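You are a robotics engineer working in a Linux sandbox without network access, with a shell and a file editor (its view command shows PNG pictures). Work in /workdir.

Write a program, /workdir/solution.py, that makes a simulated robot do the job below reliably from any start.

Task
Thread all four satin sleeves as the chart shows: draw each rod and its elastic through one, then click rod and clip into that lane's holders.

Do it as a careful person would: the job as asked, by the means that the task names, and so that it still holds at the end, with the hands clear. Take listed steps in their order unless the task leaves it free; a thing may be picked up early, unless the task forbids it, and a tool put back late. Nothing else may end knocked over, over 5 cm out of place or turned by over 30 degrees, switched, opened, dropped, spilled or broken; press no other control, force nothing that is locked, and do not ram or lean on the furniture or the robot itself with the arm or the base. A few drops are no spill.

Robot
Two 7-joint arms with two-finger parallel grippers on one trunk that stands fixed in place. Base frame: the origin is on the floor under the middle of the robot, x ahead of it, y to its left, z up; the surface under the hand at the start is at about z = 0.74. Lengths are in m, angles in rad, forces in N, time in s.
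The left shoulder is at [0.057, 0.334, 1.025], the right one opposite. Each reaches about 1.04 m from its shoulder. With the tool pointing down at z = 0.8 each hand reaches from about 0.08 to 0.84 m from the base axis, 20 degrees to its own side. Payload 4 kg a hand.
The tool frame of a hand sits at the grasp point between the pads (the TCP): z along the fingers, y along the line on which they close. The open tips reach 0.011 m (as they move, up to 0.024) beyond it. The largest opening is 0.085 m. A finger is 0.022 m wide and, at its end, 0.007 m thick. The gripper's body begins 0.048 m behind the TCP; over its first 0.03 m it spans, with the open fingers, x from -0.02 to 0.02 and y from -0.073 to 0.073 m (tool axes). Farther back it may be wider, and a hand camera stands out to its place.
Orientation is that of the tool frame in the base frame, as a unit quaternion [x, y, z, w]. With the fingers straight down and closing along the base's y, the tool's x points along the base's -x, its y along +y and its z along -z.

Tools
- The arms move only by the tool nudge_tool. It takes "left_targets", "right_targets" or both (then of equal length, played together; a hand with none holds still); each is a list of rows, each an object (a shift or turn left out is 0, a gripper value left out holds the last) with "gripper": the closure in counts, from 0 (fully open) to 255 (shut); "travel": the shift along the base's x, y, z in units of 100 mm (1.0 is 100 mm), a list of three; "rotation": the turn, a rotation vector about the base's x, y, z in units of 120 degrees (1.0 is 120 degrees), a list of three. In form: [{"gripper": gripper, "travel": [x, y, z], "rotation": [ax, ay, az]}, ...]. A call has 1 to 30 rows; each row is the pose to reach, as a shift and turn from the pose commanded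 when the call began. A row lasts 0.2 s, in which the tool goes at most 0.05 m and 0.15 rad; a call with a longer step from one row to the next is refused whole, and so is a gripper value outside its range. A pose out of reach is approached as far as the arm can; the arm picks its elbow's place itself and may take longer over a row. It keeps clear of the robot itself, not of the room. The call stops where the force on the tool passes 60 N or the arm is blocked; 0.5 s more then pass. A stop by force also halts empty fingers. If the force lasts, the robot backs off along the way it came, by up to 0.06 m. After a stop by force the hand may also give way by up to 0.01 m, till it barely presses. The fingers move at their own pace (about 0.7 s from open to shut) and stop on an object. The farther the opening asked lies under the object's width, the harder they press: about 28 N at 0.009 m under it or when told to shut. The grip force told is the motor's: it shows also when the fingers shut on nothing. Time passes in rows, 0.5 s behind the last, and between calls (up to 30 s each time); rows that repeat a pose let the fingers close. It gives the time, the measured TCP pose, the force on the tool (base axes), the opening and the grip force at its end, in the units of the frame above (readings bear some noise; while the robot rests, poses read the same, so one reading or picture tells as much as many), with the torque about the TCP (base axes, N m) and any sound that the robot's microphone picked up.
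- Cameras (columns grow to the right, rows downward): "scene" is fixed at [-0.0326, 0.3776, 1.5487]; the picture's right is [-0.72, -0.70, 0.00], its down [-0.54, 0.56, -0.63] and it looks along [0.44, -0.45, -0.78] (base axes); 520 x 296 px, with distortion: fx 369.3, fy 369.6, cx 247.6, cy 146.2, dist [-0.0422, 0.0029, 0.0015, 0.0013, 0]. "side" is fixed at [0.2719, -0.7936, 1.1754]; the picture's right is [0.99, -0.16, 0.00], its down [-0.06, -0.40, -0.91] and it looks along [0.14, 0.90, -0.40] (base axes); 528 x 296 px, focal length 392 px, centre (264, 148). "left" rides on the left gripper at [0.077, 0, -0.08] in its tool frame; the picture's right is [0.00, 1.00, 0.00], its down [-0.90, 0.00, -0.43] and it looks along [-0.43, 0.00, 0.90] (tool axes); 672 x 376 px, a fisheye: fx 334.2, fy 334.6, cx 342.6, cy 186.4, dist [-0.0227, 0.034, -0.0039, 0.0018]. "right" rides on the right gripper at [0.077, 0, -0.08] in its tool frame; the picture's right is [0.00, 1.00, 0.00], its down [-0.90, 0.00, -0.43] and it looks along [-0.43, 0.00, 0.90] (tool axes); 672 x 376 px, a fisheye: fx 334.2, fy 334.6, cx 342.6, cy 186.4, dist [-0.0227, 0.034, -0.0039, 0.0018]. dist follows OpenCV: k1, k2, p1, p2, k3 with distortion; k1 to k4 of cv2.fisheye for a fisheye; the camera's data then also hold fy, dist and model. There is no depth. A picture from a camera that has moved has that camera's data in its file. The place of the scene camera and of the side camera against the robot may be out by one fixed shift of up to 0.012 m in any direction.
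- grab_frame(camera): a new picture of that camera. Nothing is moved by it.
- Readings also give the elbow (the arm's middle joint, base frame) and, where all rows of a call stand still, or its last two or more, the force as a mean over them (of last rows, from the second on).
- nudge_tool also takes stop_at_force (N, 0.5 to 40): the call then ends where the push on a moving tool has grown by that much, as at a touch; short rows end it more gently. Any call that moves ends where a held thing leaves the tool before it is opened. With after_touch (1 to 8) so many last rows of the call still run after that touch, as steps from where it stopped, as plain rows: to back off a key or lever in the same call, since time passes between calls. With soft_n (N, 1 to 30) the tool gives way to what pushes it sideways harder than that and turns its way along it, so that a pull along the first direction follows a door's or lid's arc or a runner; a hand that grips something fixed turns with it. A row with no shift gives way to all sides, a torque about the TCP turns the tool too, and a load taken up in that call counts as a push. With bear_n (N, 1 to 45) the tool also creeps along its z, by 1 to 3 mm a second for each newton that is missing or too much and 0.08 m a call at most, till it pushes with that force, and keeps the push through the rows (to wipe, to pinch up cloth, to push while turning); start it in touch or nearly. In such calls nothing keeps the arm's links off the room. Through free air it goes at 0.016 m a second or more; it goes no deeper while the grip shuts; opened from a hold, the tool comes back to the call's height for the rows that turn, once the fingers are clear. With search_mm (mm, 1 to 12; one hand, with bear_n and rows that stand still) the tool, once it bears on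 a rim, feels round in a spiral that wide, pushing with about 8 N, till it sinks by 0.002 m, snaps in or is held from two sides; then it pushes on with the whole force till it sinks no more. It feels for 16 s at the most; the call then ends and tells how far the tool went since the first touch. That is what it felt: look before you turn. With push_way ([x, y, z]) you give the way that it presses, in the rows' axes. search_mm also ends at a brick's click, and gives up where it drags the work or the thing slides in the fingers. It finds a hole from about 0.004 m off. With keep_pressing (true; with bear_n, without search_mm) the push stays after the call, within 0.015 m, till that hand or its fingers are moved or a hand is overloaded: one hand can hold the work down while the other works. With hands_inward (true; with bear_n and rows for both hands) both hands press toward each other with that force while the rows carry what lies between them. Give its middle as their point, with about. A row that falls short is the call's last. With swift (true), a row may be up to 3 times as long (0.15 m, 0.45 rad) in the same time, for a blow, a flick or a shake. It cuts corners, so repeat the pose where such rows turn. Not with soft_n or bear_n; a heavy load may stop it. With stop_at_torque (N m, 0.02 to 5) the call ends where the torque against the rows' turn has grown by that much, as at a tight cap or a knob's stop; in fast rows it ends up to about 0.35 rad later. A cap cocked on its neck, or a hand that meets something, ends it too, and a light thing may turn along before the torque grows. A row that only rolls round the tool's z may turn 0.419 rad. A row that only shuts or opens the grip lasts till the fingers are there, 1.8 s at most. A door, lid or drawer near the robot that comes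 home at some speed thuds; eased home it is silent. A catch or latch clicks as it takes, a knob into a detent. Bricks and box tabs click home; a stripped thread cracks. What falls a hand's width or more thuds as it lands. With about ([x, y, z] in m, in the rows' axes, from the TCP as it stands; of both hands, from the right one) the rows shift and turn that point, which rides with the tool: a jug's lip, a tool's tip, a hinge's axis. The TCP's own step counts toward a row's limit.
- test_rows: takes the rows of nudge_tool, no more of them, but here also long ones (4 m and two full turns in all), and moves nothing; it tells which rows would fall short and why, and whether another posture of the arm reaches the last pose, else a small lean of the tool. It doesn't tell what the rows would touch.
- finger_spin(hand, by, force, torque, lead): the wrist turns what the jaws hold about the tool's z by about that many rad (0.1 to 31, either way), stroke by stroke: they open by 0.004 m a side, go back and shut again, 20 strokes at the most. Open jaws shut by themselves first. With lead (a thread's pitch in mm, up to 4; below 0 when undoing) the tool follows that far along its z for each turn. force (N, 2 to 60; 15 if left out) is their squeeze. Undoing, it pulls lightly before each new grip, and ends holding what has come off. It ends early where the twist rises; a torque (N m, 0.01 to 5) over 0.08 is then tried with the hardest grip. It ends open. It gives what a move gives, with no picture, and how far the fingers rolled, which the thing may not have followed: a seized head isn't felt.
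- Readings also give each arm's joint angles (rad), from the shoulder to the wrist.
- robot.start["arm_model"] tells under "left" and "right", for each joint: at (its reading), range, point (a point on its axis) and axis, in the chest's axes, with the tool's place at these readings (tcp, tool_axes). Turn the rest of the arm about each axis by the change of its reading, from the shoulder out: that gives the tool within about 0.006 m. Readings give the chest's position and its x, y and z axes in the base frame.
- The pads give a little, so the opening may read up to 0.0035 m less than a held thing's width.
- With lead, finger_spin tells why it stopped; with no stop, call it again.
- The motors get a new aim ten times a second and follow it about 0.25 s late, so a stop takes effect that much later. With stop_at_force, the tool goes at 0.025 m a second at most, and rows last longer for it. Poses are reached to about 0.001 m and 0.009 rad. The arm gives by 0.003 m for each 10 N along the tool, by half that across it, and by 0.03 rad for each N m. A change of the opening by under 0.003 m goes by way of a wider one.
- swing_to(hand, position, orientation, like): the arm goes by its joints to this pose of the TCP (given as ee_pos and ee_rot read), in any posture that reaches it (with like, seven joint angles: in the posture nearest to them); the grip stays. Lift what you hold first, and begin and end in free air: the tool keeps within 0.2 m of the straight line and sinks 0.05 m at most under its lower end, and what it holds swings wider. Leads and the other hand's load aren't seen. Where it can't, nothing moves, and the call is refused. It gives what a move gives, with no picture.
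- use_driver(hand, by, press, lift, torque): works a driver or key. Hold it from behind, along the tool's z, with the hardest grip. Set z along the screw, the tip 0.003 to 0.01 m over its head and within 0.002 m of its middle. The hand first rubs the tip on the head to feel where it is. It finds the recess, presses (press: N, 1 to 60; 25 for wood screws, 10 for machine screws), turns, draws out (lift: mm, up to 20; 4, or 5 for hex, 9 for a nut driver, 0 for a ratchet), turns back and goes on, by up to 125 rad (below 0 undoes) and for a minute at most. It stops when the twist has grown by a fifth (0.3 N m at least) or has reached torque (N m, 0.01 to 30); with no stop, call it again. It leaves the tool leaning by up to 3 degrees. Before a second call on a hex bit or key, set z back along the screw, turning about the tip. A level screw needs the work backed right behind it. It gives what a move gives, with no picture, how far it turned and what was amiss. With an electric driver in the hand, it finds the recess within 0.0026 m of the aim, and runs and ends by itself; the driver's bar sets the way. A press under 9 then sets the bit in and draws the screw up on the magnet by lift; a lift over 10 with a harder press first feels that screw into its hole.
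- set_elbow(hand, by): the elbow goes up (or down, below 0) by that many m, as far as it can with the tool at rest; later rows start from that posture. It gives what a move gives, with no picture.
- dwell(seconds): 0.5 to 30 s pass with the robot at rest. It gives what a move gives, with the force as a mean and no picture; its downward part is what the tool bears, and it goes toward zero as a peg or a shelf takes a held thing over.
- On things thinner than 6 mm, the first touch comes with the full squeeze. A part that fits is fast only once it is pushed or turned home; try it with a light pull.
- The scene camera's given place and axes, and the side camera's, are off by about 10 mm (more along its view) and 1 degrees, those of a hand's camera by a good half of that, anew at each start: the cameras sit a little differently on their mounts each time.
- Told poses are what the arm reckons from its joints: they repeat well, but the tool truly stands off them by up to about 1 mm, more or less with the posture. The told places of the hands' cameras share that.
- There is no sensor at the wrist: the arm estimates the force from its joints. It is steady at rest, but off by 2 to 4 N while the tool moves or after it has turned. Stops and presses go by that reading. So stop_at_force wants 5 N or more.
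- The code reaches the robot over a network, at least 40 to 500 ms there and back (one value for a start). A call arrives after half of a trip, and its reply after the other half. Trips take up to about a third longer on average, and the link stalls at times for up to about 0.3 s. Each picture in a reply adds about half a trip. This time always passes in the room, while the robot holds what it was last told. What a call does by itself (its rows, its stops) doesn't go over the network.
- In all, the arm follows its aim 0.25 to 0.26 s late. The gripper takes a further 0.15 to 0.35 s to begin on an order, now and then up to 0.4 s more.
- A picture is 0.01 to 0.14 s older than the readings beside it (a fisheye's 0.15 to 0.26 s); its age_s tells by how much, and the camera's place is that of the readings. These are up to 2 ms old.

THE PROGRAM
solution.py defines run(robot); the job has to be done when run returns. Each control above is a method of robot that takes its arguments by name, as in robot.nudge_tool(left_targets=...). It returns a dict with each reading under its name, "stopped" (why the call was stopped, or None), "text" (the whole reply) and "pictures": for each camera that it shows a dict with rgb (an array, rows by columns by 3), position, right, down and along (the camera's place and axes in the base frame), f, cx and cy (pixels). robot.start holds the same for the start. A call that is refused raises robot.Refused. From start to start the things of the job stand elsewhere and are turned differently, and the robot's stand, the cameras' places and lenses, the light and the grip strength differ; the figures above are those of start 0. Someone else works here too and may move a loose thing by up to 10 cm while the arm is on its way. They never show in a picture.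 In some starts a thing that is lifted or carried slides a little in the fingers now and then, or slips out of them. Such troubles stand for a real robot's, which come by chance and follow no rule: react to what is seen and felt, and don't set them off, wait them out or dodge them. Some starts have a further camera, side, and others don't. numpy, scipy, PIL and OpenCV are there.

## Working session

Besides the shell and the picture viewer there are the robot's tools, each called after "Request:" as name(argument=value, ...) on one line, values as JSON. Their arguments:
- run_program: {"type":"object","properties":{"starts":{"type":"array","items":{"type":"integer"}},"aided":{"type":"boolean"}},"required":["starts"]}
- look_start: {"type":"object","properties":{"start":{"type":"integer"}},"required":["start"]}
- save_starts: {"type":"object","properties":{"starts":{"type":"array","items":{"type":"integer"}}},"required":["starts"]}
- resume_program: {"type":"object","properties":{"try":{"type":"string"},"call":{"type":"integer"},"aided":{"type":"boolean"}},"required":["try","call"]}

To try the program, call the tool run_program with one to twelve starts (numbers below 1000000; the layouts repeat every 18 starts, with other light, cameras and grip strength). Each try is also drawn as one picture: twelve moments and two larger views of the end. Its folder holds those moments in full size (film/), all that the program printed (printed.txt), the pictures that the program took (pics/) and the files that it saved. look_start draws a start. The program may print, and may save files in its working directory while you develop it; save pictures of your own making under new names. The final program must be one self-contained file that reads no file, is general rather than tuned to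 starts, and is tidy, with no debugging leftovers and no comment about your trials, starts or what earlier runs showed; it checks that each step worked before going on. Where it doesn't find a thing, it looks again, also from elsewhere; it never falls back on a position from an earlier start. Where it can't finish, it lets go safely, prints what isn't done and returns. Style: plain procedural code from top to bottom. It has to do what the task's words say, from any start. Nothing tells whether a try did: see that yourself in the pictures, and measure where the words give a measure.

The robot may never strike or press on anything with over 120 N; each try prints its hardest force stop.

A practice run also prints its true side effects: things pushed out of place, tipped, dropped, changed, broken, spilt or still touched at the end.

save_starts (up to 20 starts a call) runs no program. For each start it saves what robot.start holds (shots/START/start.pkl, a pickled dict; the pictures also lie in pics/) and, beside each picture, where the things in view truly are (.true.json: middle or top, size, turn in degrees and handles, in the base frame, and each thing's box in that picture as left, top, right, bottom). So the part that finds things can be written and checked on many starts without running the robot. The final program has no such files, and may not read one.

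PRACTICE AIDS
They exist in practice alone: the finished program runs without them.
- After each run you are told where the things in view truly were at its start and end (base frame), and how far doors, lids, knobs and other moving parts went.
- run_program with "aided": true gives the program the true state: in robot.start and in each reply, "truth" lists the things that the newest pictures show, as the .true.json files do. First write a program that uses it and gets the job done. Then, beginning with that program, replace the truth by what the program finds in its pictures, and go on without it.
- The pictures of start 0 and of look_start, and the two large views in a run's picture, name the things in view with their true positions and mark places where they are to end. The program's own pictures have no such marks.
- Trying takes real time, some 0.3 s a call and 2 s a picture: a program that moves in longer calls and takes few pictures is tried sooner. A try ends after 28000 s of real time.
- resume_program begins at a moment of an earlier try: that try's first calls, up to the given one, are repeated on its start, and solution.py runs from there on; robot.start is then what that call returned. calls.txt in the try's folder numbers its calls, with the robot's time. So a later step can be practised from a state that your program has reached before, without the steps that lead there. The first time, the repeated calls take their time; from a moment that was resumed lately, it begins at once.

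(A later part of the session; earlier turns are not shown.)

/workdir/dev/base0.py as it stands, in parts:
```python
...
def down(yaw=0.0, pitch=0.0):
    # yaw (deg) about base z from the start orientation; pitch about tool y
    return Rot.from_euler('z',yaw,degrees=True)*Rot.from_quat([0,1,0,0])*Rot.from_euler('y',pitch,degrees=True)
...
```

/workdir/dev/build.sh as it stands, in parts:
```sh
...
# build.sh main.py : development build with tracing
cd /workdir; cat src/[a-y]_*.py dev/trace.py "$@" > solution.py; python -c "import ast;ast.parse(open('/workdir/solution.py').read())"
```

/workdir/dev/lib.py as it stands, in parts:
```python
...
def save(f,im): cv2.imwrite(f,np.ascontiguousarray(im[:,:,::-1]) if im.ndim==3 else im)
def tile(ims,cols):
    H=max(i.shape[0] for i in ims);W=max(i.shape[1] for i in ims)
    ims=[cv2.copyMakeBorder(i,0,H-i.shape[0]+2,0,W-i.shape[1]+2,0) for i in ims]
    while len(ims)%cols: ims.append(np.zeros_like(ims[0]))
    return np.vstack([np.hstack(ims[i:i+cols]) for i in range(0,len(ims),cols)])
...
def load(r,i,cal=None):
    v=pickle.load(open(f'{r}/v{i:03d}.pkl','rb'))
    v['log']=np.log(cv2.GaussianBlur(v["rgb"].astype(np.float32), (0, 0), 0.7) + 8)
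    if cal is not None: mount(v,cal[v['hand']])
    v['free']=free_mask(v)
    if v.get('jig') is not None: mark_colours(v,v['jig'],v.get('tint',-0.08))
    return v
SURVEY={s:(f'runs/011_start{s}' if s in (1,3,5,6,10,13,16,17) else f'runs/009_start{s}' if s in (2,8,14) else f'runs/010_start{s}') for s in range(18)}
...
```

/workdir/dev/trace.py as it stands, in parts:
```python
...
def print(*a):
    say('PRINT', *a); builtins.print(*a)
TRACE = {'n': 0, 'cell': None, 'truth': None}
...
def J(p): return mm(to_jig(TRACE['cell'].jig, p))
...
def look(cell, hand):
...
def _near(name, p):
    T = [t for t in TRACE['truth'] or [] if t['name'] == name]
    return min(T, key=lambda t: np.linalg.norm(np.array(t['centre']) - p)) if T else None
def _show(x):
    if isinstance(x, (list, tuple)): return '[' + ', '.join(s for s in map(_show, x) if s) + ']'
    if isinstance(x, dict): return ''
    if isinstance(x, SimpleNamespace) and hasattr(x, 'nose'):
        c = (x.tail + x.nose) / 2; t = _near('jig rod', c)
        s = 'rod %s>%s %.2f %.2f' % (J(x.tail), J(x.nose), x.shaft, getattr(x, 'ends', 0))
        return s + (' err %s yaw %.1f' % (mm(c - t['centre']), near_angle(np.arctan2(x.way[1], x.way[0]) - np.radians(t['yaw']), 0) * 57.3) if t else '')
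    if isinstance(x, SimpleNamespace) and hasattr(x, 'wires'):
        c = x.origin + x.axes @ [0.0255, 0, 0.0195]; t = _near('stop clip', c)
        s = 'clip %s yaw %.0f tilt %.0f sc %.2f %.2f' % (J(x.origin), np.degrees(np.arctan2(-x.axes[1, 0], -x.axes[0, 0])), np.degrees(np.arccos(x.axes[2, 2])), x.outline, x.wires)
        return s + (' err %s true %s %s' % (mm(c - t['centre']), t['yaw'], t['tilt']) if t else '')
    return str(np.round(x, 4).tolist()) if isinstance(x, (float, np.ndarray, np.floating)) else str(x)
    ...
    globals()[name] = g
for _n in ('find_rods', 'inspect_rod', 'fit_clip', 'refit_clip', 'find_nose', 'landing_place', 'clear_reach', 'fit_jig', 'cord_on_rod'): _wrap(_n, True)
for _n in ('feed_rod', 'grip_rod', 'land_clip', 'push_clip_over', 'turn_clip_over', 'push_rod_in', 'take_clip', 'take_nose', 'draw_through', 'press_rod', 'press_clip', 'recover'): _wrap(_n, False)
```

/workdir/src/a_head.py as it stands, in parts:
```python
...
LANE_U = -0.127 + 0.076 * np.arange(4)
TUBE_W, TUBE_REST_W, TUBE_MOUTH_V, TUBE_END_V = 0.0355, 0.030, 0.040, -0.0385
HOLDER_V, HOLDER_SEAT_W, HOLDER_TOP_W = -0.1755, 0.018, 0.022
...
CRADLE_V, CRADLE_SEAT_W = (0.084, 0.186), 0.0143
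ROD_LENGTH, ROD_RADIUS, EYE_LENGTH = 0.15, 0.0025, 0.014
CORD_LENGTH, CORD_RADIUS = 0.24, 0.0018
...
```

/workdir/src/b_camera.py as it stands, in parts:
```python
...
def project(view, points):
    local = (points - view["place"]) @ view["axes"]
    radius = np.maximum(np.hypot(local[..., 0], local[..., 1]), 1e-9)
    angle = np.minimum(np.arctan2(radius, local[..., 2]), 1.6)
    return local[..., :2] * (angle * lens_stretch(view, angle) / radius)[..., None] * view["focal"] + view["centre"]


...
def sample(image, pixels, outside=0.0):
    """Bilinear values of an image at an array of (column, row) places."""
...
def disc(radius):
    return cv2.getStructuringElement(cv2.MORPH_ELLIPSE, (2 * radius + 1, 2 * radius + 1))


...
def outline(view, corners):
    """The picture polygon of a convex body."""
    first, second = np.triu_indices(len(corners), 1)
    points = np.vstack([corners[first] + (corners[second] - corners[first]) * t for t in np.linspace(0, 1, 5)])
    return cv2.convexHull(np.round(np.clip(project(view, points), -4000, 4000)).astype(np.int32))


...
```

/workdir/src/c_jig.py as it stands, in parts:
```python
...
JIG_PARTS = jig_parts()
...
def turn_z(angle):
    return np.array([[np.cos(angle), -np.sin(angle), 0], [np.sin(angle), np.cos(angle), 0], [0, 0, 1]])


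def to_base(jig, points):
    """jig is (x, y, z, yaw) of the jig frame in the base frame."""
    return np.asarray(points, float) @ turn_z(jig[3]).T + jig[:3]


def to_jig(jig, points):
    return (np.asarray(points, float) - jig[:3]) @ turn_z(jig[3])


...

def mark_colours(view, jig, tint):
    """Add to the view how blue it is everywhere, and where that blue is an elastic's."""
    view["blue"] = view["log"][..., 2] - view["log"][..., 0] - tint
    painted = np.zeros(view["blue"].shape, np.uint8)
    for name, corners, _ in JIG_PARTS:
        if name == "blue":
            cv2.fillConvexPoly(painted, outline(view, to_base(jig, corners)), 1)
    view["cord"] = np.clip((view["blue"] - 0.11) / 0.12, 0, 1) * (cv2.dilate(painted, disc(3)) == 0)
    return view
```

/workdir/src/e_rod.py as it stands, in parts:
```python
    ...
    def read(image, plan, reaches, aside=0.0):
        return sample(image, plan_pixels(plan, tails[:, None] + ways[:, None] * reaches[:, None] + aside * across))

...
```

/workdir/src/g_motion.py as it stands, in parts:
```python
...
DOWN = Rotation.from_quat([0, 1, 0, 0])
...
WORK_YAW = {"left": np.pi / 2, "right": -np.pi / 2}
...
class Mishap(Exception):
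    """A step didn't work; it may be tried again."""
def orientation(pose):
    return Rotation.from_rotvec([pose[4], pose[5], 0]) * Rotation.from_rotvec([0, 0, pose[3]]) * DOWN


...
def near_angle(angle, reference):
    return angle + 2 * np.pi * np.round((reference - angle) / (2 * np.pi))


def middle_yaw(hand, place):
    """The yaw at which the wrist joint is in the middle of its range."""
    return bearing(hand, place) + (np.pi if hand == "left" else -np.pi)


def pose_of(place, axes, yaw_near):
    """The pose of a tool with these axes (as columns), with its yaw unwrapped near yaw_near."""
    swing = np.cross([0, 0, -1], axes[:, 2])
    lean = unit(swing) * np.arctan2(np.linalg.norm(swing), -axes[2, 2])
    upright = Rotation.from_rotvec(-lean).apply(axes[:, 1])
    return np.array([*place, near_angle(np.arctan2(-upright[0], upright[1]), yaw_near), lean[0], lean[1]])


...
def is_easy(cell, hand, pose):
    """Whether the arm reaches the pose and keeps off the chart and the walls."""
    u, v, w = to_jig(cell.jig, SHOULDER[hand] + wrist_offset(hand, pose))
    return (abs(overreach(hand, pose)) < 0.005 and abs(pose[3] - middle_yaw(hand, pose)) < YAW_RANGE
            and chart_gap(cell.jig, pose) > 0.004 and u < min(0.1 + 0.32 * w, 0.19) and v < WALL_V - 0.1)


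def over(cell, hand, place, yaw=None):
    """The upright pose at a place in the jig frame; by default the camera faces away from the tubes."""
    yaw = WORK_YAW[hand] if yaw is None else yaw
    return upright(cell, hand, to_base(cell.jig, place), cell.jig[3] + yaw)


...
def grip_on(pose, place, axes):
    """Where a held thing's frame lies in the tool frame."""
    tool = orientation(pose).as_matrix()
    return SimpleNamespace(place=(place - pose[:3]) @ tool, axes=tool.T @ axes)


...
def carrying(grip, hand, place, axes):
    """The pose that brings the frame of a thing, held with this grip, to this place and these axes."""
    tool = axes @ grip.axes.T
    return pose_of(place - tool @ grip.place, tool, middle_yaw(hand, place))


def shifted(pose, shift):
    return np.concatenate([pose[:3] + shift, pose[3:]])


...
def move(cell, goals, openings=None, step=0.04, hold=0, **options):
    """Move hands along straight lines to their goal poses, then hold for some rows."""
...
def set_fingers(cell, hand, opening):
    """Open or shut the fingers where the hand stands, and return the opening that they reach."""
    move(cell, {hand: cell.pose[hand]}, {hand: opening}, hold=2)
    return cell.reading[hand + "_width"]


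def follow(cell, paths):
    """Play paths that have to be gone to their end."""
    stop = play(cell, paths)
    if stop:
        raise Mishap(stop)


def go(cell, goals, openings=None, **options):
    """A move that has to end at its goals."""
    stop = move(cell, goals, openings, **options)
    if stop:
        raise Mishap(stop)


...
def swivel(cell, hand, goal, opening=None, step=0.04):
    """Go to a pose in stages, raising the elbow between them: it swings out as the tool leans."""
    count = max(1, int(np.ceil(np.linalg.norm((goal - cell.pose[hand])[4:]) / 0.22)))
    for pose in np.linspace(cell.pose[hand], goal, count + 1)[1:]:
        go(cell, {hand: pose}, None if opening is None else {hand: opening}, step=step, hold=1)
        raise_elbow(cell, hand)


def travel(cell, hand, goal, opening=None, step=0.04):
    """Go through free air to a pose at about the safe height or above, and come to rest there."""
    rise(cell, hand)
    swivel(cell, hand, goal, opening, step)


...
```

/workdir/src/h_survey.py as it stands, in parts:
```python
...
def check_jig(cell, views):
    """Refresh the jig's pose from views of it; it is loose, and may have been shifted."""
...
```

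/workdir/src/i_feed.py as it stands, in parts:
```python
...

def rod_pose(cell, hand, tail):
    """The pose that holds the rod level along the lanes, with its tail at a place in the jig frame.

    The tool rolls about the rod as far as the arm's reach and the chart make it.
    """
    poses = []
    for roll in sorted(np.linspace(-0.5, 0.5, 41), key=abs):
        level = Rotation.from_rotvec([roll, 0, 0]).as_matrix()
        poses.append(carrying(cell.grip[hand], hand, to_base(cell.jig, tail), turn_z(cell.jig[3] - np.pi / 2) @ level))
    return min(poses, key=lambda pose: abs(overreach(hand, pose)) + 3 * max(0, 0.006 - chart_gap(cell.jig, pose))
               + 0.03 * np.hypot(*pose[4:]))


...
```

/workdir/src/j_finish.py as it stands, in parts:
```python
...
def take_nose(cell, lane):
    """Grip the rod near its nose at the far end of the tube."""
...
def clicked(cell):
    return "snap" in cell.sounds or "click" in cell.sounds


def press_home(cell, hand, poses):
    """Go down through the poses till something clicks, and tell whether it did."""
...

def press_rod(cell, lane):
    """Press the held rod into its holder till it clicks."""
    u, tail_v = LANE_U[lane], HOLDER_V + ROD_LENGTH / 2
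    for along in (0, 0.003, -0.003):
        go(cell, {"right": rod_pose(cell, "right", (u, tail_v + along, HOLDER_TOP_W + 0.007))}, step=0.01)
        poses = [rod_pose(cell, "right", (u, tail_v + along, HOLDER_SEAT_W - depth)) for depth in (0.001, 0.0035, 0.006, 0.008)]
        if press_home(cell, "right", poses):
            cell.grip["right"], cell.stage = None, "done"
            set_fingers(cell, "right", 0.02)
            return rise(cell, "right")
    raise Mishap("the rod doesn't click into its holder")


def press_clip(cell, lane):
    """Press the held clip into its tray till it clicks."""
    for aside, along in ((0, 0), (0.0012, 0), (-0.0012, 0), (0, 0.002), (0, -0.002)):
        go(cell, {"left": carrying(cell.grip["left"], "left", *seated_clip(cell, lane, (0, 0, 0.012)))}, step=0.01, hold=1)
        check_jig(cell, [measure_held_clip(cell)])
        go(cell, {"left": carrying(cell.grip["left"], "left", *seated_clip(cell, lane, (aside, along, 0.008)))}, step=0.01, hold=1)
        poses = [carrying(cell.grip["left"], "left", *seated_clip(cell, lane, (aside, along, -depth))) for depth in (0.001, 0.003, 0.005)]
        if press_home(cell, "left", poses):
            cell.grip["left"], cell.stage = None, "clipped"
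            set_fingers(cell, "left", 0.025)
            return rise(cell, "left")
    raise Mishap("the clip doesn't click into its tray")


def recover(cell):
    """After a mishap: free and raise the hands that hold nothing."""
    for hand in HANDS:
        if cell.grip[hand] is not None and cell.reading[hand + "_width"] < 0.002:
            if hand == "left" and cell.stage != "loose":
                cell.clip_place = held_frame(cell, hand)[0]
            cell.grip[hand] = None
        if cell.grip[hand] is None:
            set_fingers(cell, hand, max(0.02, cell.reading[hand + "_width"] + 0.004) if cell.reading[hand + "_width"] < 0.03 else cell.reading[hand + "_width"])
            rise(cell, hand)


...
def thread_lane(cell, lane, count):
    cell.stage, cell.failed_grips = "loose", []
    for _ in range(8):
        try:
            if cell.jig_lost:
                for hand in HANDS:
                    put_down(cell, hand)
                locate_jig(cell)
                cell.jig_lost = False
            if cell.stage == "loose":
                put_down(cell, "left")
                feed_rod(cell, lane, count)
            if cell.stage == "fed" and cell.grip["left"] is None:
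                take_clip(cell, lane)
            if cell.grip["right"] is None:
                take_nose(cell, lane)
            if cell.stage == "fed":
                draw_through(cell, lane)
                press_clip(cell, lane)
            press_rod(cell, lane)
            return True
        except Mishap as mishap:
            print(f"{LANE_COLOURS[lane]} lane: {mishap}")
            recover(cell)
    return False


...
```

View /workdir/v/m.png

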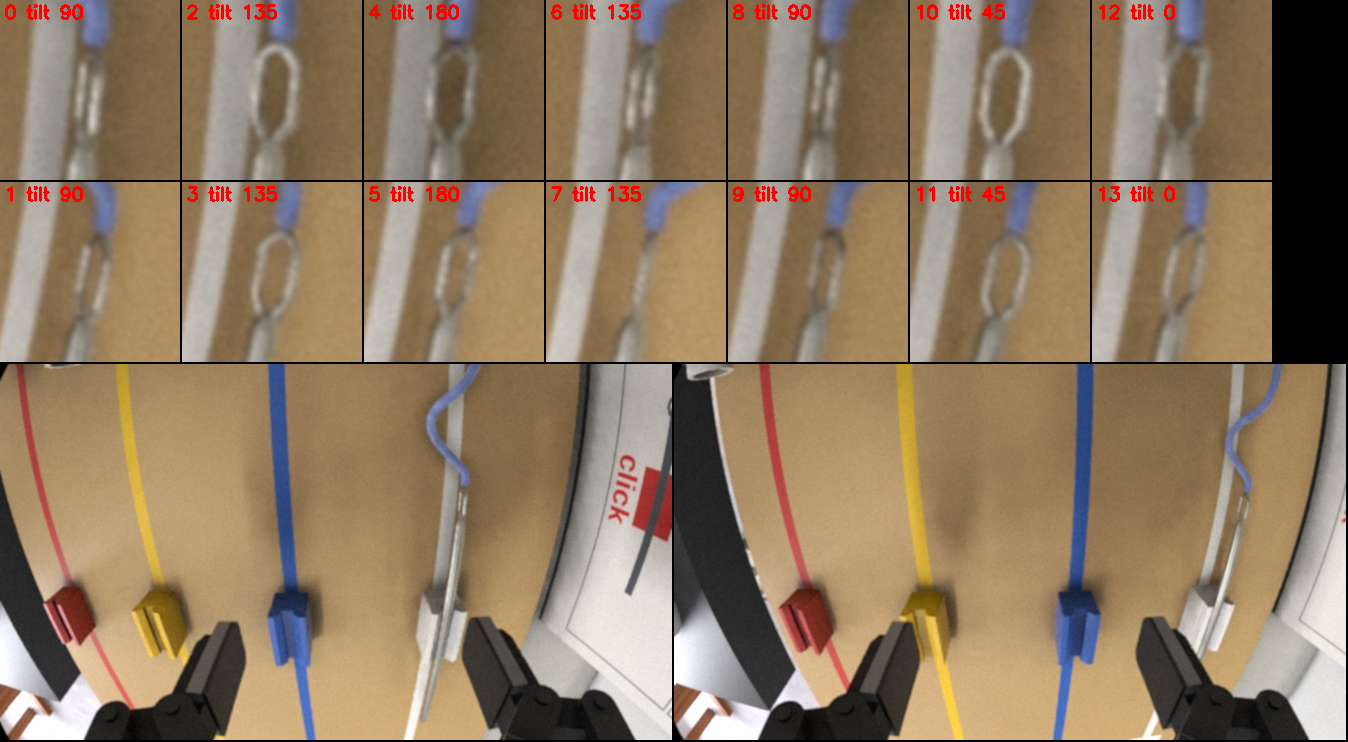

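```bash
cd /workdir; cat > src/f_eye.py <<'E'


# ---------------------------------------------------------------- the eye of a rod that lies in its holder
# The rod has eight flats and rests on one of them; it only clicks home with the right one up.

FLAT = np.pi / 4
STRIP_STEP = 0.00025


def lane_strip(view, jig, lane):
    """Maps of metal and elastic on the holder's level, in a strip round the place of the eye. Rows run along v."""
    us, vs = np.meshgrid(np.arange(-32, 33) * STRIP_STEP, np.arange(-260, 261) * STRIP_STEP)
    places = np.stack([us + LANE_U[lane], vs + HOLDER_V + ROD_LENGTH / 2, np.full_like(us, HOLDER_SEAT_W)], -1)
    pixels = project(view, to_base(jig, places))
    blue, cord = sample(view["blue"], pixels), sample(view["cord"].astype(np.float32), pixels)
    bare = (sample(view["free"], pixels) > 0.99) & (sample(view["painted"], pixels) < 0.01)
    metal = np.clip((blue - np.percentile(blue[bare], 30)) / 0.3, 0, 1) * bare * (1 - cord)
    return np.dstack([metal, 0.6 * cord]).astype(np.float32)


def eye_pattern(view, jig, lane, roll):
    """How the strip shows the end of the shaft, the eye and the start of the elastic."""
    camera = to_jig(jig, view["place"]) - [LANE_U[lane], HOLDER_V + ROD_LENGTH / 2, HOLDER_SEAT_W]
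    angles = np.linspace(0, 2 * np.pi, 25)
    across = EYE_HALF[0] * np.sin(angles)
    ring = np.stack([across * np.cos(roll), EYE_HALF[1] * (np.cos(angles) - 1) - EYE_GAP, across * np.sin(roll)], 1)
    ring = (ring[:, :2] - ring[:, 2:] * camera[:2] / camera[2]) / STRIP_STEP + [24, 84]
    metal, cord = np.zeros((2, 101, 49), np.float32)
    cv2.polylines(metal, [np.round(ring).astype(np.int32)], False, 1.0, 5)
    cv2.fillConvexPoly(metal, np.array([[22, 30], [26, 30], [34, 8], [34, 0], [14, 0], [14, 8]], np.int32), 1.0)
    cord[85:, 18:31] = 0.6
    return cv2.GaussianBlur(np.dstack([metal, cord]), (0, 0), 2.0)


def find_eye(views, jig, lane):
    """The place along the lane of the rod's tail, and its roll but for a half turn; None if it isn't in the holder."""
    rolls = FLAT * np.array([0, 1, -1, 2])
    scores = 0
    for view in views:
        strip = lane_strip(view, jig, lane)
        matches = [cv2.matchTemplate(strip, eye_pattern(view, jig, lane, roll), cv2.TM_CCOEFF_NORMED).max(1) for roll in rolls]
        scores += ndimage.maximum_filter1d(np.array(matches), 3) / len(views)
    number, row = np.unravel_index(scores.argmax(), scores.shape)
    return SimpleNamespace(tail_v=HOLDER_V + ROD_LENGTH / 2 + (row + 84 - 260) * STRIP_STEP, roll=rolls[number],
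                           score=scores.max(), all=scores.max(1))
EYE_HALF, EYE_GAP = [0.003, 0.0065], 0.0005
E
python - <<'E'
s=open('/workdir/src/c_jig.py').read()
a=s.index('def mark_colours')
s=s[:a]+'''def mark_colours(view, jig, tint):
    """Add to the view how blue it is everywhere, where that blue is an elastic's, and where stripes might pass for metal."""
    view["blue"] = view["log"][..., 2] - view["log"][..., 0] - tint
    blue_parts, stripes = np.zeros((2,) + view["blue"].shape, np.uint8)
    for name, corners, _ in JIG_PARTS:
        if name == "blue":
            cv2.fillConvexPoly(blue_parts, outline(view, to_base(jig, corners)), 1)
        if name in ("blue", "white") and corners[:, 2].max() < 0.001:
            sides = np.linspace(corners[[0, 4]], corners[[2, 6]], 30)
            border = project(view, to_base(jig, np.vstack([sides[:, 0], sides[::-1, 1]])))
            cv2.fillPoly(stripes, [np.round(border).astype(np.int32)], 1)
    view["cord"] = np.clip((view["blue"] - 0.11) / 0.12, 0, 1) * (cv2.dilate(blue_parts, disc(3)) == 0)
    view["painted"] = cv2.dilate(stripes, disc(2)).astype(np.float32)
    return view
'''
open('/workdir/src/c_jig.py','w').write(s)
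E
cat > dev/t_eye.py <<'E'
import sys; sys.path.insert(0,'/workdir/dev')
from lib import *
sets=[('runs/025_start0',i) for i in range(0,10,2)]+[('runs/028_start0',i) for i in range(0,14,2)]
D=[[load(r,i),load(r,i+1)] for r,i in sets]
ims=[]
for V in D:
    j=V[0]['jig']; T=[t for t in V[0]['truth'] if t['name']=='jig rod']
    t=min(T,key=lambda t:np.linalg.norm(to_jig(j,t['centre'])[:2]-[0.101,HOLDER_V]))
    t0=time.time(); e=find_eye(V,j,3)
    print(t['tilt'],round(np.degrees(e.roll)),'err %.1f'%((e.tail_v-0.075-to_jig(j,t['centre'])[1])*1000),e.all.round(2),round(time.time()-t0,2))
    row=int(round((e.tail_v-HOLDER_V-0.075)/STRIP_STEP))+260-84
    col=[]
    for v in V:
        s=lane_strip(v,j,3)[row-10:row+111]; p=cv2.copyMakeBorder(eye_pattern(v,j,3,e.roll),10,10,0,0,0)
        im=np.hstack([s,p]); col.append((np.dstack([im[...,0],im[...,0],im[...,0]+im[...,1]]).clip(0,1)*255).astype(np.uint8))
    ims.append(tile(col,1))
save('v/m.png',cv2.resize(tile(ims,6),None,fx=2,fy=2))
E
python dev/t_eye.py
```

```text
0 90 err -29.1 [0.35 0.37 0.44 0.55] 0.03
45 90 err -27.6 [0.45 0.46 0.47 0.6 ] 0.03
45 45 err -0.1 [0.58 0.67 0.47 0.66] 0.03
90 90 err -0.1 [0.46 0.52 0.55 0.77] 0.03
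90 90 err -0.6 [0.48 0.5  0.55 0.72] 0.03
90 90 err -0.6 [0.66 0.61 0.69 0.83] 0.03
135 45 err -0.6 [0.74 0.81 0.61 0.63] 0.03
180 0 err -0.1 [0.78 0.76 0.66 0.7 ] 0.03
135 -45 err 0.1 [0.57 0.5  0.85 0.71] 0.03
90 90 err 0.4 [0.66 0.61 0.69 0.82] 0.03
45 -45 err -18.9 [0.59 0.6  0.63 0.6 ] 0.03
0 0 err -0.4 [0.8  0.79 0.64 0.66] 0.03
```

View /workdir/v/m.png

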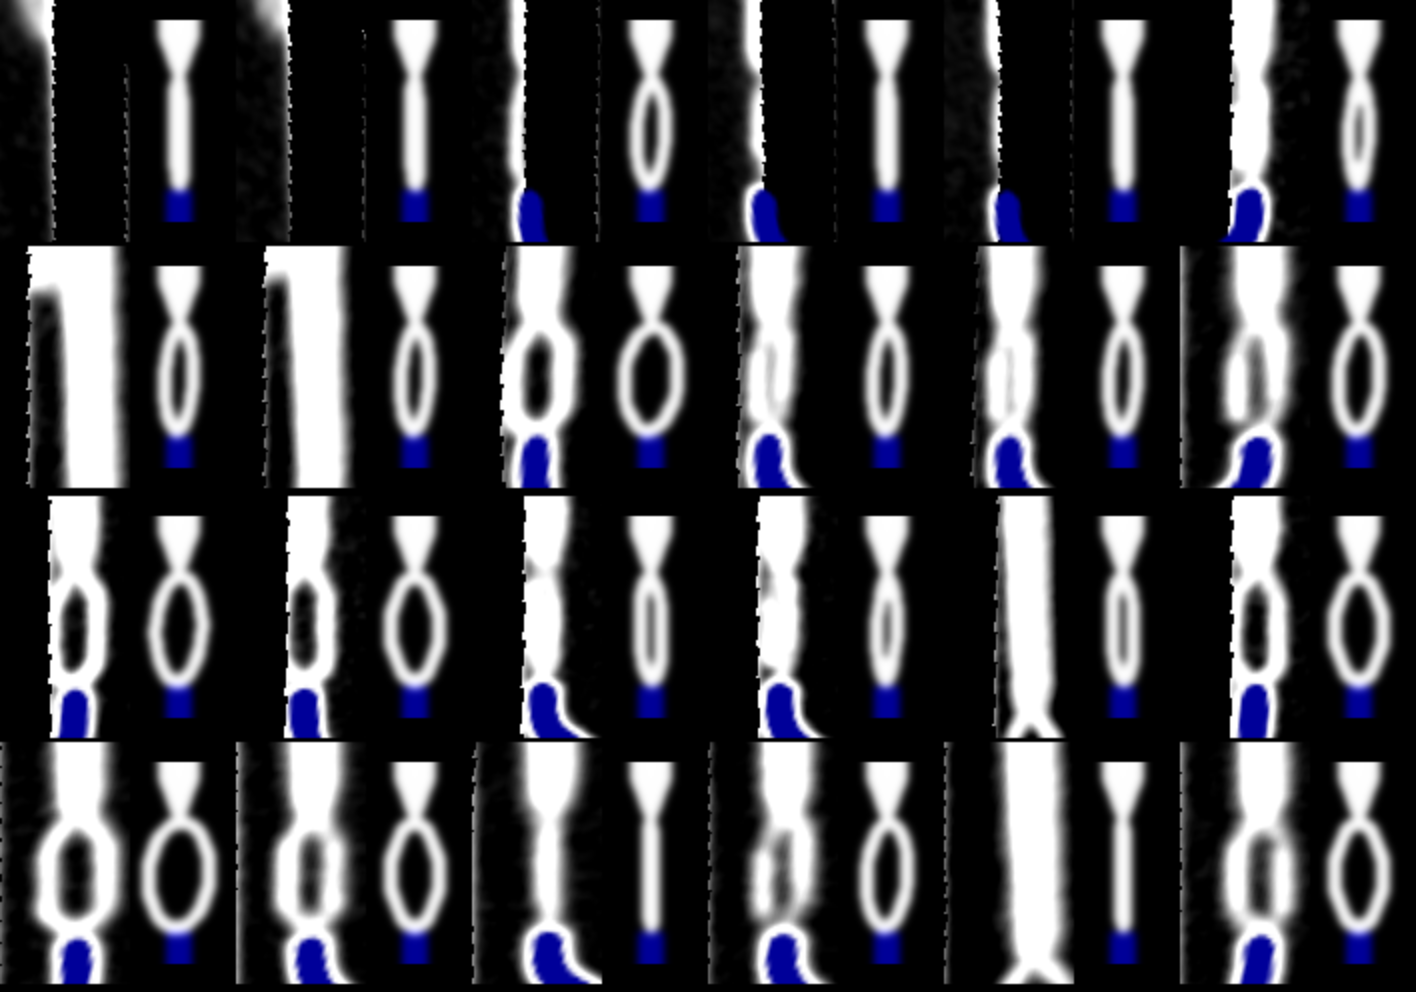

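```bash
cd /workdir; cat > src/f_eye.py <<'E'


# ---------------------------------------------------------------- the eye of a rod that lies in its holder
# The rod has eight flats and rests on one of them; it only clicks home with the right one up.

FLAT = np.pi / 4
STRIP_STEP = 0.00025


def lane_strip(view, jig, lane):
    """How much bluer than the board a strip round the seated rod's tail is. Its rows run along v."""
    us, vs = np.meshgrid(np.arange(-36, 37), np.arange(-260, 261))
    places = np.stack([us, vs, 0 * us], -1) * STRIP_STEP + [LANE_U[lane], SEATED_TAIL_V, HOLDER_SEAT_W]
    pixels = project(view, to_base(jig, places))
    blue = sample(view["blue"], pixels)
    bare = (sample(view["free"], pixels) > 0.99) & (sample(view["painted"], pixels) < 0.01)
    return (np.clip(blue - np.percentile(blue, 20), 0, 1) * bare).astype(np.float32)


def eye_pattern(view, jig, lane, roll):
    """How the strip shows the end of the shaft, the eye and, from row 84 on, the elastic."""
    camera = to_jig(jig, view["place"]) - [LANE_U[lane], SEATED_TAIL_V, HOLDER_SEAT_W]
    angles = np.linspace(0, 2 * np.pi, 25)
    across = EYE_HALF[0] * np.sign(np.sin(angles)) * np.abs(np.sin(angles)) ** EYE_POW
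    ring = np.stack([across * np.cos(roll), EYE_HALF[1] * (np.cos(angles) - 1) - EYE_GAP, across * np.sin(roll)], 1)
    ring = (ring[:, :2] - ring[:, 2:] * camera[:2] / camera[2]) / STRIP_STEP + [22, 84]
    pattern = np.zeros((97, 45), np.float32)
    cv2.polylines(pattern, [np.round(ring).astype(np.int32)], False, LEVELS[0], 5)
    cv2.fillConvexPoly(pattern, np.array([[18, 30], [26, 30], [33, 8], [33, 0], [11, 0], [11, 8]], np.int32), LEVELS[1])
    pattern[84:, 15:30] = LEVELS[2]
    return cv2.GaussianBlur(pattern, (0, 0), BLUR)


def find_eye(views, jig, lane):
    """The place along the lane of the rod's tail, and its roll but for a half turn; None if it isn't in the holder."""
    rolls = FLAT * np.array([0, 1, -1, 2])
    scores = 0
    for view in views:
        strip = lane_strip(view, jig, lane)
        matches = [cv2.matchTemplate(strip, eye_pattern(view, jig, lane, roll), cv2.TM_CCOEFF_NORMED).max(1) for roll in rolls]
        scores += cv2.blur(np.array(matches), (3, 1)) / len(views)
    number, row = np.unravel_index(scores.argmax(), scores.shape)
    return SimpleNamespace(tail_v=SEATED_TAIL_V + (row + 84 - 260) * STRIP_STEP, roll=rolls[number],
                           score=scores.max(), all=scores.max(1))
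EYE_HALF, EYE_GAP, EYE_POW, LEVELS, BLUR = [0.003, 0.0065], 0.0005, 0.7, [0.4, 0.45, 1.0], 3.0
E
sed -i 's/^ROD_LENGTH, ROD_RADIUS, EYE_LENGTH = .*/&\nSEATED_TAIL_V = HOLDER_V + ROD_LENGTH \/ 2/' src/a_head.py
python - <<'E'
s=open('/workdir/dev/t_eye.py').read()
s=s.replace("(np.dstack([im[...,0],im[...,0],im[...,0]+im[...,1]]).clip(0,1)*255)","(np.dstack([im]*3).clip(0,1)*255)").replace("row+111","row+107")
open('/workdir/dev/t_eye.py','w').write(s)
E
python dev/t_eye.py
```

```text
0 90 err -31.4 [0.52 0.53 0.57 0.6 ] 0.01
45 45 err 45.6 [0.54 0.61 0.57 0.6 ] 0.01
45 45 err 0.4 [0.68 0.77 0.6  0.74] 0.01
90 90 err 0.1 [0.7  0.74 0.76 0.86] 0.01
90 90 err 0.1 [0.66 0.68 0.71 0.8 ] 0.01
90 90 err -0.1 [0.84 0.8  0.88 0.96] 0.01
135 45 err -0.1 [0.91 0.94 0.75 0.8 ] 0.01
180 0 err 0.4 [0.92 0.9  0.79 0.88] 0.01
135 -45 err 0.1 [0.77 0.74 0.97 0.89] 0.01
90 90 err 0.9 [0.86 0.82 0.89 0.96] 0.01
45 45 err -0.6 [0.93 0.96 0.76 0.79] 0.01
0 0 err 0.1 [0.95 0.93 0.79 0.86] 0.01
```

View /workdir/v/m.png

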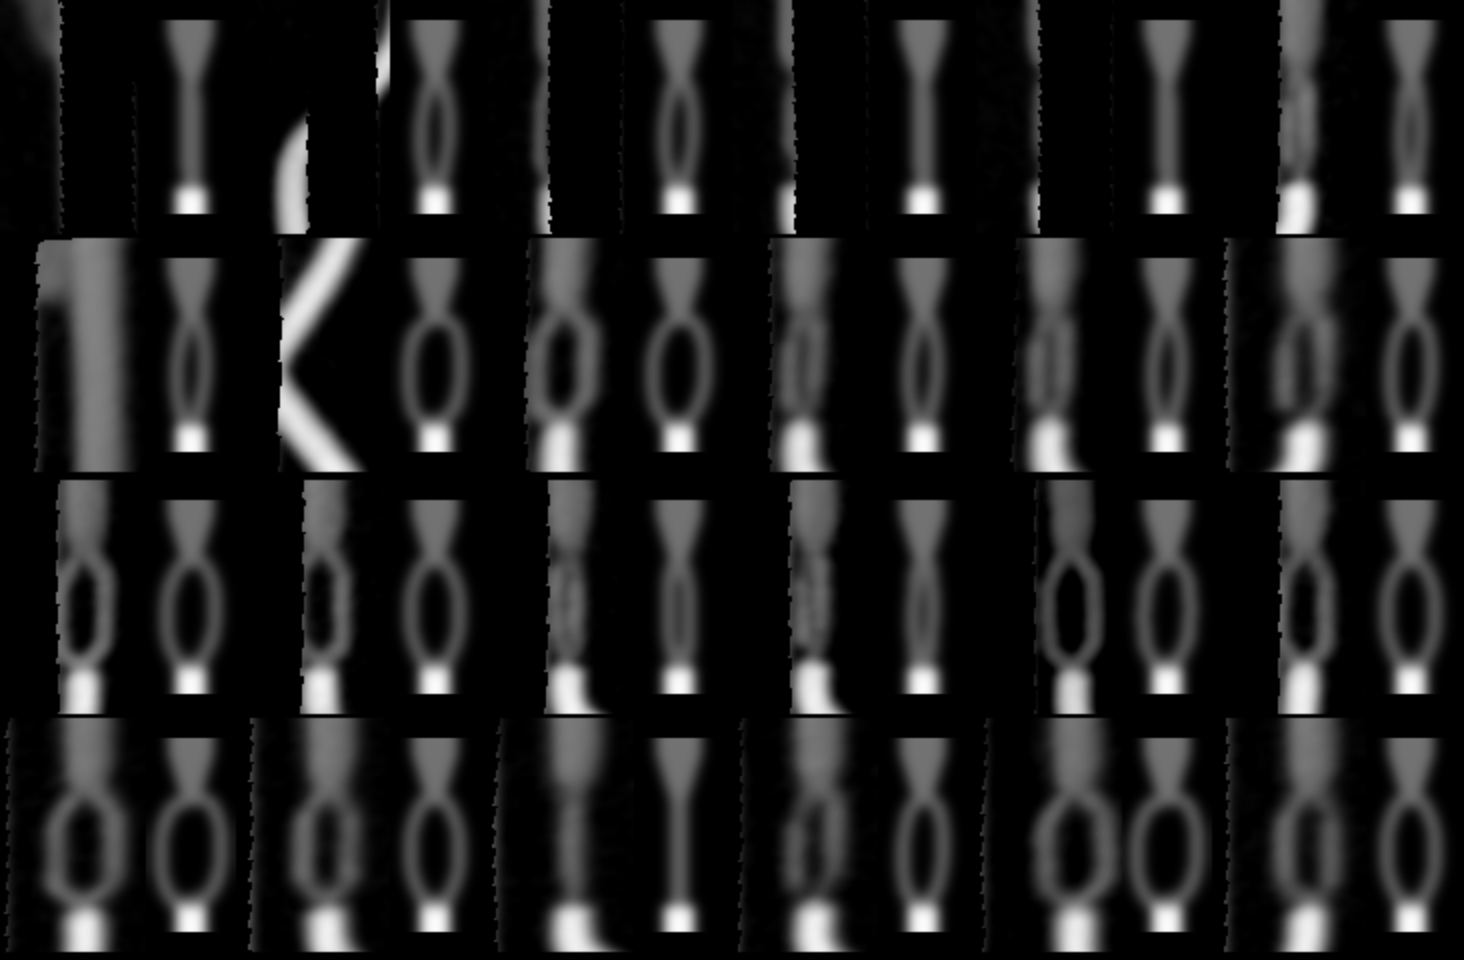

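```bash
cd /workdir; python - <<'E'
import re
s=open('src/f_eye.py').read()
s=s.replace("EYE_HALF, EYE_GAP, EYE_POW, LEVELS, BLUR = [0.003, 0.0065], 0.0005, 0.7, [0.4, 0.45, 1.0], 3.0\n","")
s=s.replace("EYE_HALF[0] * np.sign(np.sin(angles)) * np.abs(np.sin(angles)) ** EYE_POW","EYE_HALF_WIDTH * np.clip(1.3 * np.sin(angles), -1, 1)")
s=s.replace("EYE_HALF[1] * (np.cos(angles) - 1) - EYE_GAP","EYE_LENGTH * (0.47 * np.cos(angles) - 0.5)")
s=s.replace("LEVELS[0]","0.4").replace("LEVELS[1]","0.45").replace("LEVELS[2]","1.0").replace("BLUR","3.0")
s=s.replace("""    return SimpleNamespace(tail_v=SEATED_TAIL_V + (row + 84 - 260) * STRIP_STEP, roll=rolls[number],
                           score=scores.max(), all=scores.max(1))
""","""    return SimpleNamespace(tail_v=SEATED_TAIL_V + (row + 84 - 260) * STRIP_STEP, roll=rolls[number], scores=scores.max(1))
""").replace("its roll but for a half turn; None if it isn't in the holder.","its roll but for a half turn, and how well each roll matches.")
open('src/f_eye.py','w').write(s)
s=open('src/a_head.py').read()
s=s.replace("ROD_LENGTH, ROD_RADIUS, EYE_LENGTH = 0.15, 0.0025, 0.014","ROD_LENGTH, ROD_RADIUS, EYE_LENGTH, EYE_HALF_WIDTH = 0.15, 0.0025, 0.014, 0.003")
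open('src/a_head.py','w').write(s)

s=open('src/j_finish.py').read()
a=s.index('def press_rod'); b=s.index('def press_clip'); c=s.index('def recover')
press_clip=s[b:c]
head=s[:a]; tail=s[c:]
seat='''def let_go(cell, hand, opening):
    """Open the fingers and draw them back along their own length."""
    cell.grip[hand] = None
    set_fingers(cell, hand, opening)
    go(cell, {hand: shifted(cell.pose[hand], -orientation(cell.pose[hand]).apply([0, 0, 0.025]))}, step=0.0125)


def lay_rod(cell, lane):
    """Lay the held rod into the lane's holder, and let go of it."""
    go(cell, {"right": rod_pose(cell, "right", (LANE_U[lane], SEATED_TAIL_V, TUBE_W))}, step=0.012)
    move(cell, {"right": rod_pose(cell, "right", (LANE_U[lane], SEATED_TAIL_V, HOLDER_SEAT_W))}, step=0.004, stop_at_force=6)
    let_go(cell, "right", 0.014)


def inspect_eye(cell, lane):
    """Look from both sides at the eye of the rod in the holder."""
    u = LANE_U[lane]
    poses = [over(cell, "right", (u + 0.006, SEATED_TAIL_V - 0.025, 0.06), -2.6),
             over(cell, "right", (u - 0.025, SEATED_TAIL_V - 0.04, 0.06), -0.8)]
    views = []
    for pose in poses:
        swivel(cell, "right", pose, 0.085) if views else travel(cell, "right", pose, 0.085)
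        views.append(look(cell, "right"))
    check_jig(cell, views)
    eye = find_eye(views, cell.jig, lane)
    if eye.scores.max() < 0.8:
        cell.rod_laid = False
        raise Mishap("the rod doesn't lie in its holder")
    return eye


def astride(cell, lane, lean, pitch):
    """The pose that grips a rod just beyond its holder, with the tool leant about the rod and pitched along it."""
    axes = Rotation.from_euler("zxyz"[1:], [pitch, -lean, cell.jig[3]]).as_matrix() @ turn_z(WORK_YAW["right"]) @ DOWN.as_matrix()
    place = to_base(cell.jig, (LANE_U[lane], HOLDER_V - 0.035, HOLDER_SEAT_W))
    return pose_of(place - 0.018 * axes[:, 2], axes, middle_yaw("right", place))


def plan_roll(cell, lane, turns):
    """The easiest grip from which the rod can be rolled by one of these turns. Returns the pose and the turn."""
    choices = []
    for turn, pitch, lean in itertools.product(turns, (0, 0.2, 0.4, -0.2), np.linspace(-FLAT, FLAT, 17)):
        poses = [astride(cell, lane, angle, pitch) for angle in (lean, lean + turn)]
        if max(abs(lean), abs(lean + turn)) + abs(pitch) / 2 < FLAT + 0.01 and all(is_easy(cell, "right", pose) for pose in poses):
            choices.append((lean ** 2 + 2 * (lean + turn) ** 2 + pitch ** 2 + abs(np.sin(4 * lean)) / 4, poses[0], turn))
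    if choices:
        return min(choices, key=lambda choice: choice[0])[1:]
    if abs(turns[0]) < 0.6 * FLAT:
        raise Mishap("the arm has no room to roll the rod")
    return plan_roll(cell, lane, [0.8 * turn for turn in turns])


def roll_rod(cell, lane, eye, turns):
    """Take the rod in its holder, centre it and roll it by one of these turns. Returns its new roll."""
    pose, turn = plan_roll(cell, lane, turns)
    back = -orientation(pose).apply([0, 0, 1])
    travel(cell, "right", shifted(pose, back * 0.025 + [0, 0, 0.015]), 0.013)
    go(cell, {"right": shifted(pose, back * 0.025)})
    go(cell, {"right": pose}, step=0.005, stop_at_force=8)
    if not 0.003 < set_fingers(cell, "right", 0) < 0.0065:
        raise Mishap("the fingers didn't close on the rod alone")
    cell.grip["right"] = grip_on(pose, to_base(cell.jig, (LANE_U[lane], eye.tail_v, HOLDER_SEAT_W)), level_axes(cell, -turn))
    lifted = shifted(pose, [0, 0, 0.003])
    follow(cell, {"right": [lifted] + list(np.linspace(lifted, seated_rod(cell, lane, 0.003), 8)[1:])})
    return turn


def seated_rod(cell, lane, height, along=0.0, roll=0.0, dip=0.0):
    """The pose that holds the rod this high over its seat; with a dip its tail is lower."""
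    tail = to_base(cell.jig, (LANE_U[lane], SEATED_TAIL_V + along, HOLDER_SEAT_W + height - 0.11 * dip))
    return carrying(cell.grip["right"], "right", tail, level_axes(cell, roll, dip))


def press_rod(cell, lane):
    """Press the held rod into its holder, and tell whether it clicked."""
    for along, roll in ((0, 0), (0.0015, 0.09), (-0.0015, -0.09)):
        go(cell, {"right": seated_rod(cell, lane, 0.002, along, roll)})
        if press_home(cell, "right", [seated_rod(cell, lane, -depth, along, roll, 0.02) for depth in (0.001, 0.0035)]):
            return True
    go(cell, {"right": seated_rod(cell, lane, 0.002)})
    return False


def seat_rod(cell, lane):
    """Roll the rod in its holder, flat by flat, till the right side is up, and press it home.

    Its eye looks the same from below, so a rod that lies flat and doesn't click is taken to be upside down.
    """
    roll, misses = 0.0, 0
    for _ in range(16):
        eye = inspect_eye(cell, lane)
        flats = int(round(near_angle(eye.roll + np.pi * np.round((roll - eye.roll) / np.pi), 0) / FLAT))
        turns = [FLAT, -FLAT] if abs(flats) == 4 else [-FLAT * np.sign(flats)]
        roll = flats * FLAT + roll_rod(cell, lane, eye, turns)
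        if abs(roll) < 0.01 and press_rod(cell, lane):
            let_go(cell, "right", 0.016)
            return
        move(cell, {"right": seated_rod(cell, lane, 0)})
        let_go(cell, "right", 0.012)
        misses += flats == 0
        if misses == 2:
            roll, misses = np.pi, 0
    raise Mishap("the rod doesn't click into its holder")


'''.replace('"zxyz"[1:]','"xyz"')
tail=tail.replace("""            if cell.grip["right"] is None:
                take_nose(cell, lane)""","""            if cell.grip["right"] is None and not cell.rod_laid:
                take_nose(cell, lane)""").replace("""            press_rod(cell, lane)
            return True""","""            if cell.grip["right"] is not None:
                lay_rod(cell, lane)
                cell.rod_laid = True
            seat_rod(cell, lane)
            return True""").replace("""cell.stage, cell.failed_grips = "loose", []""","""cell.stage, cell.failed_grips, cell.rod_laid = "loose", [], False""")
open('src/j_finish.py','w').write(head+press_clip+seat+tail)

s=open('src/i_feed.py').read()
s=s.replace('''def rod_pose(cell, hand, tail):''','''def level_axes(cell, roll, dip=0.0):
    """The axes of a rod that lies along the lanes, rolled about its length and with its tail dipped."""
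    return Rotation.from_euler("xyz", [roll, -dip, cell.jig[3] - np.pi / 2]).as_matrix()


def rod_pose(cell, hand, tail):''').replace('''    poses = []
    for roll in sorted(np.linspace(-0.5, 0.5, 41), key=abs):
        level = Rotation.from_rotvec([roll, 0, 0]).as_matrix()
        poses.append(carrying(cell.grip[hand], hand, to_base(cell.jig, tail), turn_z(cell.jig[3] - np.pi / 2) @ level))
''','''    poses = [carrying(cell.grip[hand], hand, to_base(cell.jig, tail), level_axes(cell, roll)) for roll in np.linspace(-0.5, 0.5, 41)]
''')
open('src/i_feed.py','w').write(s)
s=open('dev/trace.py').read()
s=s.replace("'draw_through', 'press_rod',","'draw_through', 'lay_rod', 'roll_rod', 'press_rod',").replace("'fit_jig', 'cord_on_rod')","'fit_jig', 'cord_on_rod', 'find_eye')")
s=s.replace("    if isinstance(x, SimpleNamespace) and hasattr(x, 'wires'):","""    if isinstance(x, SimpleNamespace) and hasattr(x, 'tail_v'):
        t = _near('jig rod', to_base(TRACE['cell'].jig, (to_jig(TRACE['cell'].jig, TRACE['cell'].pose['right'][:3])[0] + 0.025, HOLDER_V, 0.018)))
        return 'eye off %.1f roll %.0f %s' % ((x.tail_v - SEATED_TAIL_V) * 1000, np.degrees(x.roll), x.scores.round(2)) + (' true %s off %.1f tilt %s' % (J(t['centre']), J(t['centre'])[1] + 175.5, t['tilt']) if t else '')
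    if isinstance(x, SimpleNamespace) and hasattr(x, 'wires'):""")
open('dev/trace.py','w').write(s)
E
sed -i 's/e.all.round/e.scores.round/' dev/t_eye.py; python dev/t_eye.py | tail -7
cat > dev/t_roll.py <<'E'
import sys; sys.path.insert(0,'/workdir/dev')
from lib import *
for s in range(18):
    j,_=pickle.load(open(SURVEY[s]+'/cal.pk','rb')); cell=SimpleNamespace(jig=j); out=[]
    for lane in range(4):
        o=[]
        for t in (0,FLAT,-FLAT):
            try:
                p,turn=plan_roll(cell,lane,[t]); o.append('%3d,%3d>%3d'%(np.degrees(p[4]),-np.degrees(p[5]),np.degrees(turn)))
            except Mishap: o.append('   none    ')
        out.append(' '.join(o))
    print('%2d'%s,j[:2].round(2),' | '.join(out))
E
python dev/t_roll.py
```

```text
90 90 err -0.1 [0.82 0.76 0.88 0.96] 0.01
135 45 err -0.1 [0.92 0.94 0.75 0.82] 0.01
180 0 err 0.4 [0.92 0.87 0.8  0.89] 0.01
135 -45 err 0.1 [0.74 0.72 0.97 0.89] 0.01
90 90 err 0.6 [0.84 0.78 0.89 0.96] 0.01
45 45 err -0.6 [0.94 0.96 0.76 0.8 ] 0.01
0 0 err 0.1 [0.94 0.91 0.79 0.88] 0.01
 0 [ 0.42 -0.15]   0, -5>  0  12,-38> 36   0, -5>-36 |   0,  0>  0   0,-39> 45  23, 15>-45 |   0,  0>  0   0,-28> 45  11, 22>-45 |   0,  0>  0   0,-11> 45   0, 33>-45
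 1 [ 0.52 -0.07]   0,  0>  0   0,-39> 45 -11, 16>-45 |   0,  0>  0   0,-39> 45 -12, 27>-45 |   0,  0>  0   0,-28> 45   0, 39>-45 |   0,  0>  0   0,-11> 45   0, 39>-45
 2 [ 0.37 -0.24]  11,  0>  0  23,-32> 45  23, 10>-45 |   0,  0>  0   0,-39> 45  24, 26>-45 |   0,  0>  0   0,-28> 45  12, 22>-45 |   0,  0>  0  11,-11> 45  12, 38>-45
 3 [ 0.43 -0.13]   0, -5>  0   0,-39> 36   0, -5>-36 |   0,  0>  0   0,-39> 45  11, 11>-45 |   0,  0>  0   0,-28> 45   0, 22>-45 |   0,  0>  0   0,-11> 45   0, 33>-45
 4 [ 0.42 -0.19]  11,  0>  0   0,-39> 36  22,  5>-36 |   0,  0>  0   0,-39> 45  23, 21>-45 |   0,  0>  0   0,-28> 45   0, 22>-45 |   0,  0>  0   0,-11> 45   0, 33>-45
 5 [ 0.42 -0.23]  11,  0>  0  24,-31> 45  23, 16>-45 |   0,  0>  0   0,-39> 45  23, 26>-45 |   0,  0>  0   0,-28> 45  11, 27>-45 |   0,  0>  0   0,-11> 45   0, 39>-45
 6 [ 0.47 -0.14]   0,  0>  0   0,-44> 45  23, 10>-45 |   0,  0>  0   0,-39> 45   0, 16>-45 |   0,  0>  0   0,-28> 45  12, 33>-45 |   0,  0>  0   0,-11> 45   0, 39>-45
 7 [ 0.37 -0.16]  23, -5>  0  12,-38> 28  23, -5>-23 |   0,  0>  0  12,-33> 36   0,  0>-36 |   0,  0>  0  24,-26> 45  23, 21>-45 |   0,  0>  0  23,-10> 45  23, 32>-45
 8 [ 0.53 -0.18]   0,  0>  0   0,-39> 45  23, 26>-45 |   0,  0>  0   0,-39> 45  12, 33>-45 |   0,  0>  0   0,-28> 45   0, 39>-45 |   0,  0>  0   0,-11> 45   0, 39>-45
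 9 [ 0.38 -0.13]  11,-11>  0  12,-38> 28  11,-11>-23 |   0,  0>  0  11,-33> 36   0,  0>-36 |   0,  0>  0  11,-27> 45  11, 16>-45 |   0,  0>  0  23,-10> 45  24, 31>-45
10 [ 0.43 -0.18]  11,  0>  0  12,-33> 36  22,  5>-36 |   0,  0>  0   0,-39> 45  23, 21>-45 |   0,  0>  0   0,-28> 45  11, 27>-45 |   0,  0>  0   0,-11> 45   0, 39>-45
11 [ 0.48 -0.13]   0,  0>  0   0,-39> 45   0,  5>-45 |   0,  0>  0   0,-39> 45   0, 16>-45 |   0,  0>  0   0,-28> 45  12, 33>-45 |   0,  0>  0   0,-11> 45   0, 39>-45
12 [ 0.52 -0.18]   0,  0>  0   0,-39> 45  11, 16>-45 |   0,  0>  0   0,-39> 45  11, 27>-45 |   0,  0>  0   0,-28> 45   0, 39>-45 |   0,  0>  0   0,-11> 45   0, 39>-45
13 [ 0.38 -0.09] -11,-11>  0 -12,-38> 28 -11,-11>-23 |   0,  0>  0 -12,-33> 36   0,  0>-36 |   0,  0>  0 -11,-27> 45 -11, 16>-45 |   0,  0>  0  23,-10> 45  24, 31>-45
14 [ 0.43 -0.13]   0, -5>  0   0,-39> 36   0, -5>-36 |   0,  0>  0   0,-39> 45  11, 11>-45 |   0,  0>  0   0,-28> 45   0, 22>-45 |   0,  0>  0   0,-11> 45   0, 33>-45
15 [ 0.43 -0.16]  11,  0>  0   0,-39> 36  22,  5>-36 |   0,  0>  0   0,-39> 45  11, 11>-45 |   0,  0>  0   0,-28> 45   0, 22>-45 |   0,  0>  0   0,-11> 45   0, 33>-45
16 [ 0.42 -0.17]  11,  0>  0   0,-39> 36  22,  5>-36 |   0,  0>  0   0,-39> 45  11, 11>-45 |   0,  0>  0   0,-28> 45   0, 22>-45 |   0,  0>  0   0,-11> 45   0, 33>-45
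17 [ 0.37 -0.06]   0,-11>  0 -12,-38> 28   0,-11>-28 |   0,  0>  0 -12,-38> 45 -11,  5>-45 |   0,  0>  0 -12,-27> 45 -11, 16>-45 |   0,  0>  0 -11,-10> 45 -11, 33>-45
```

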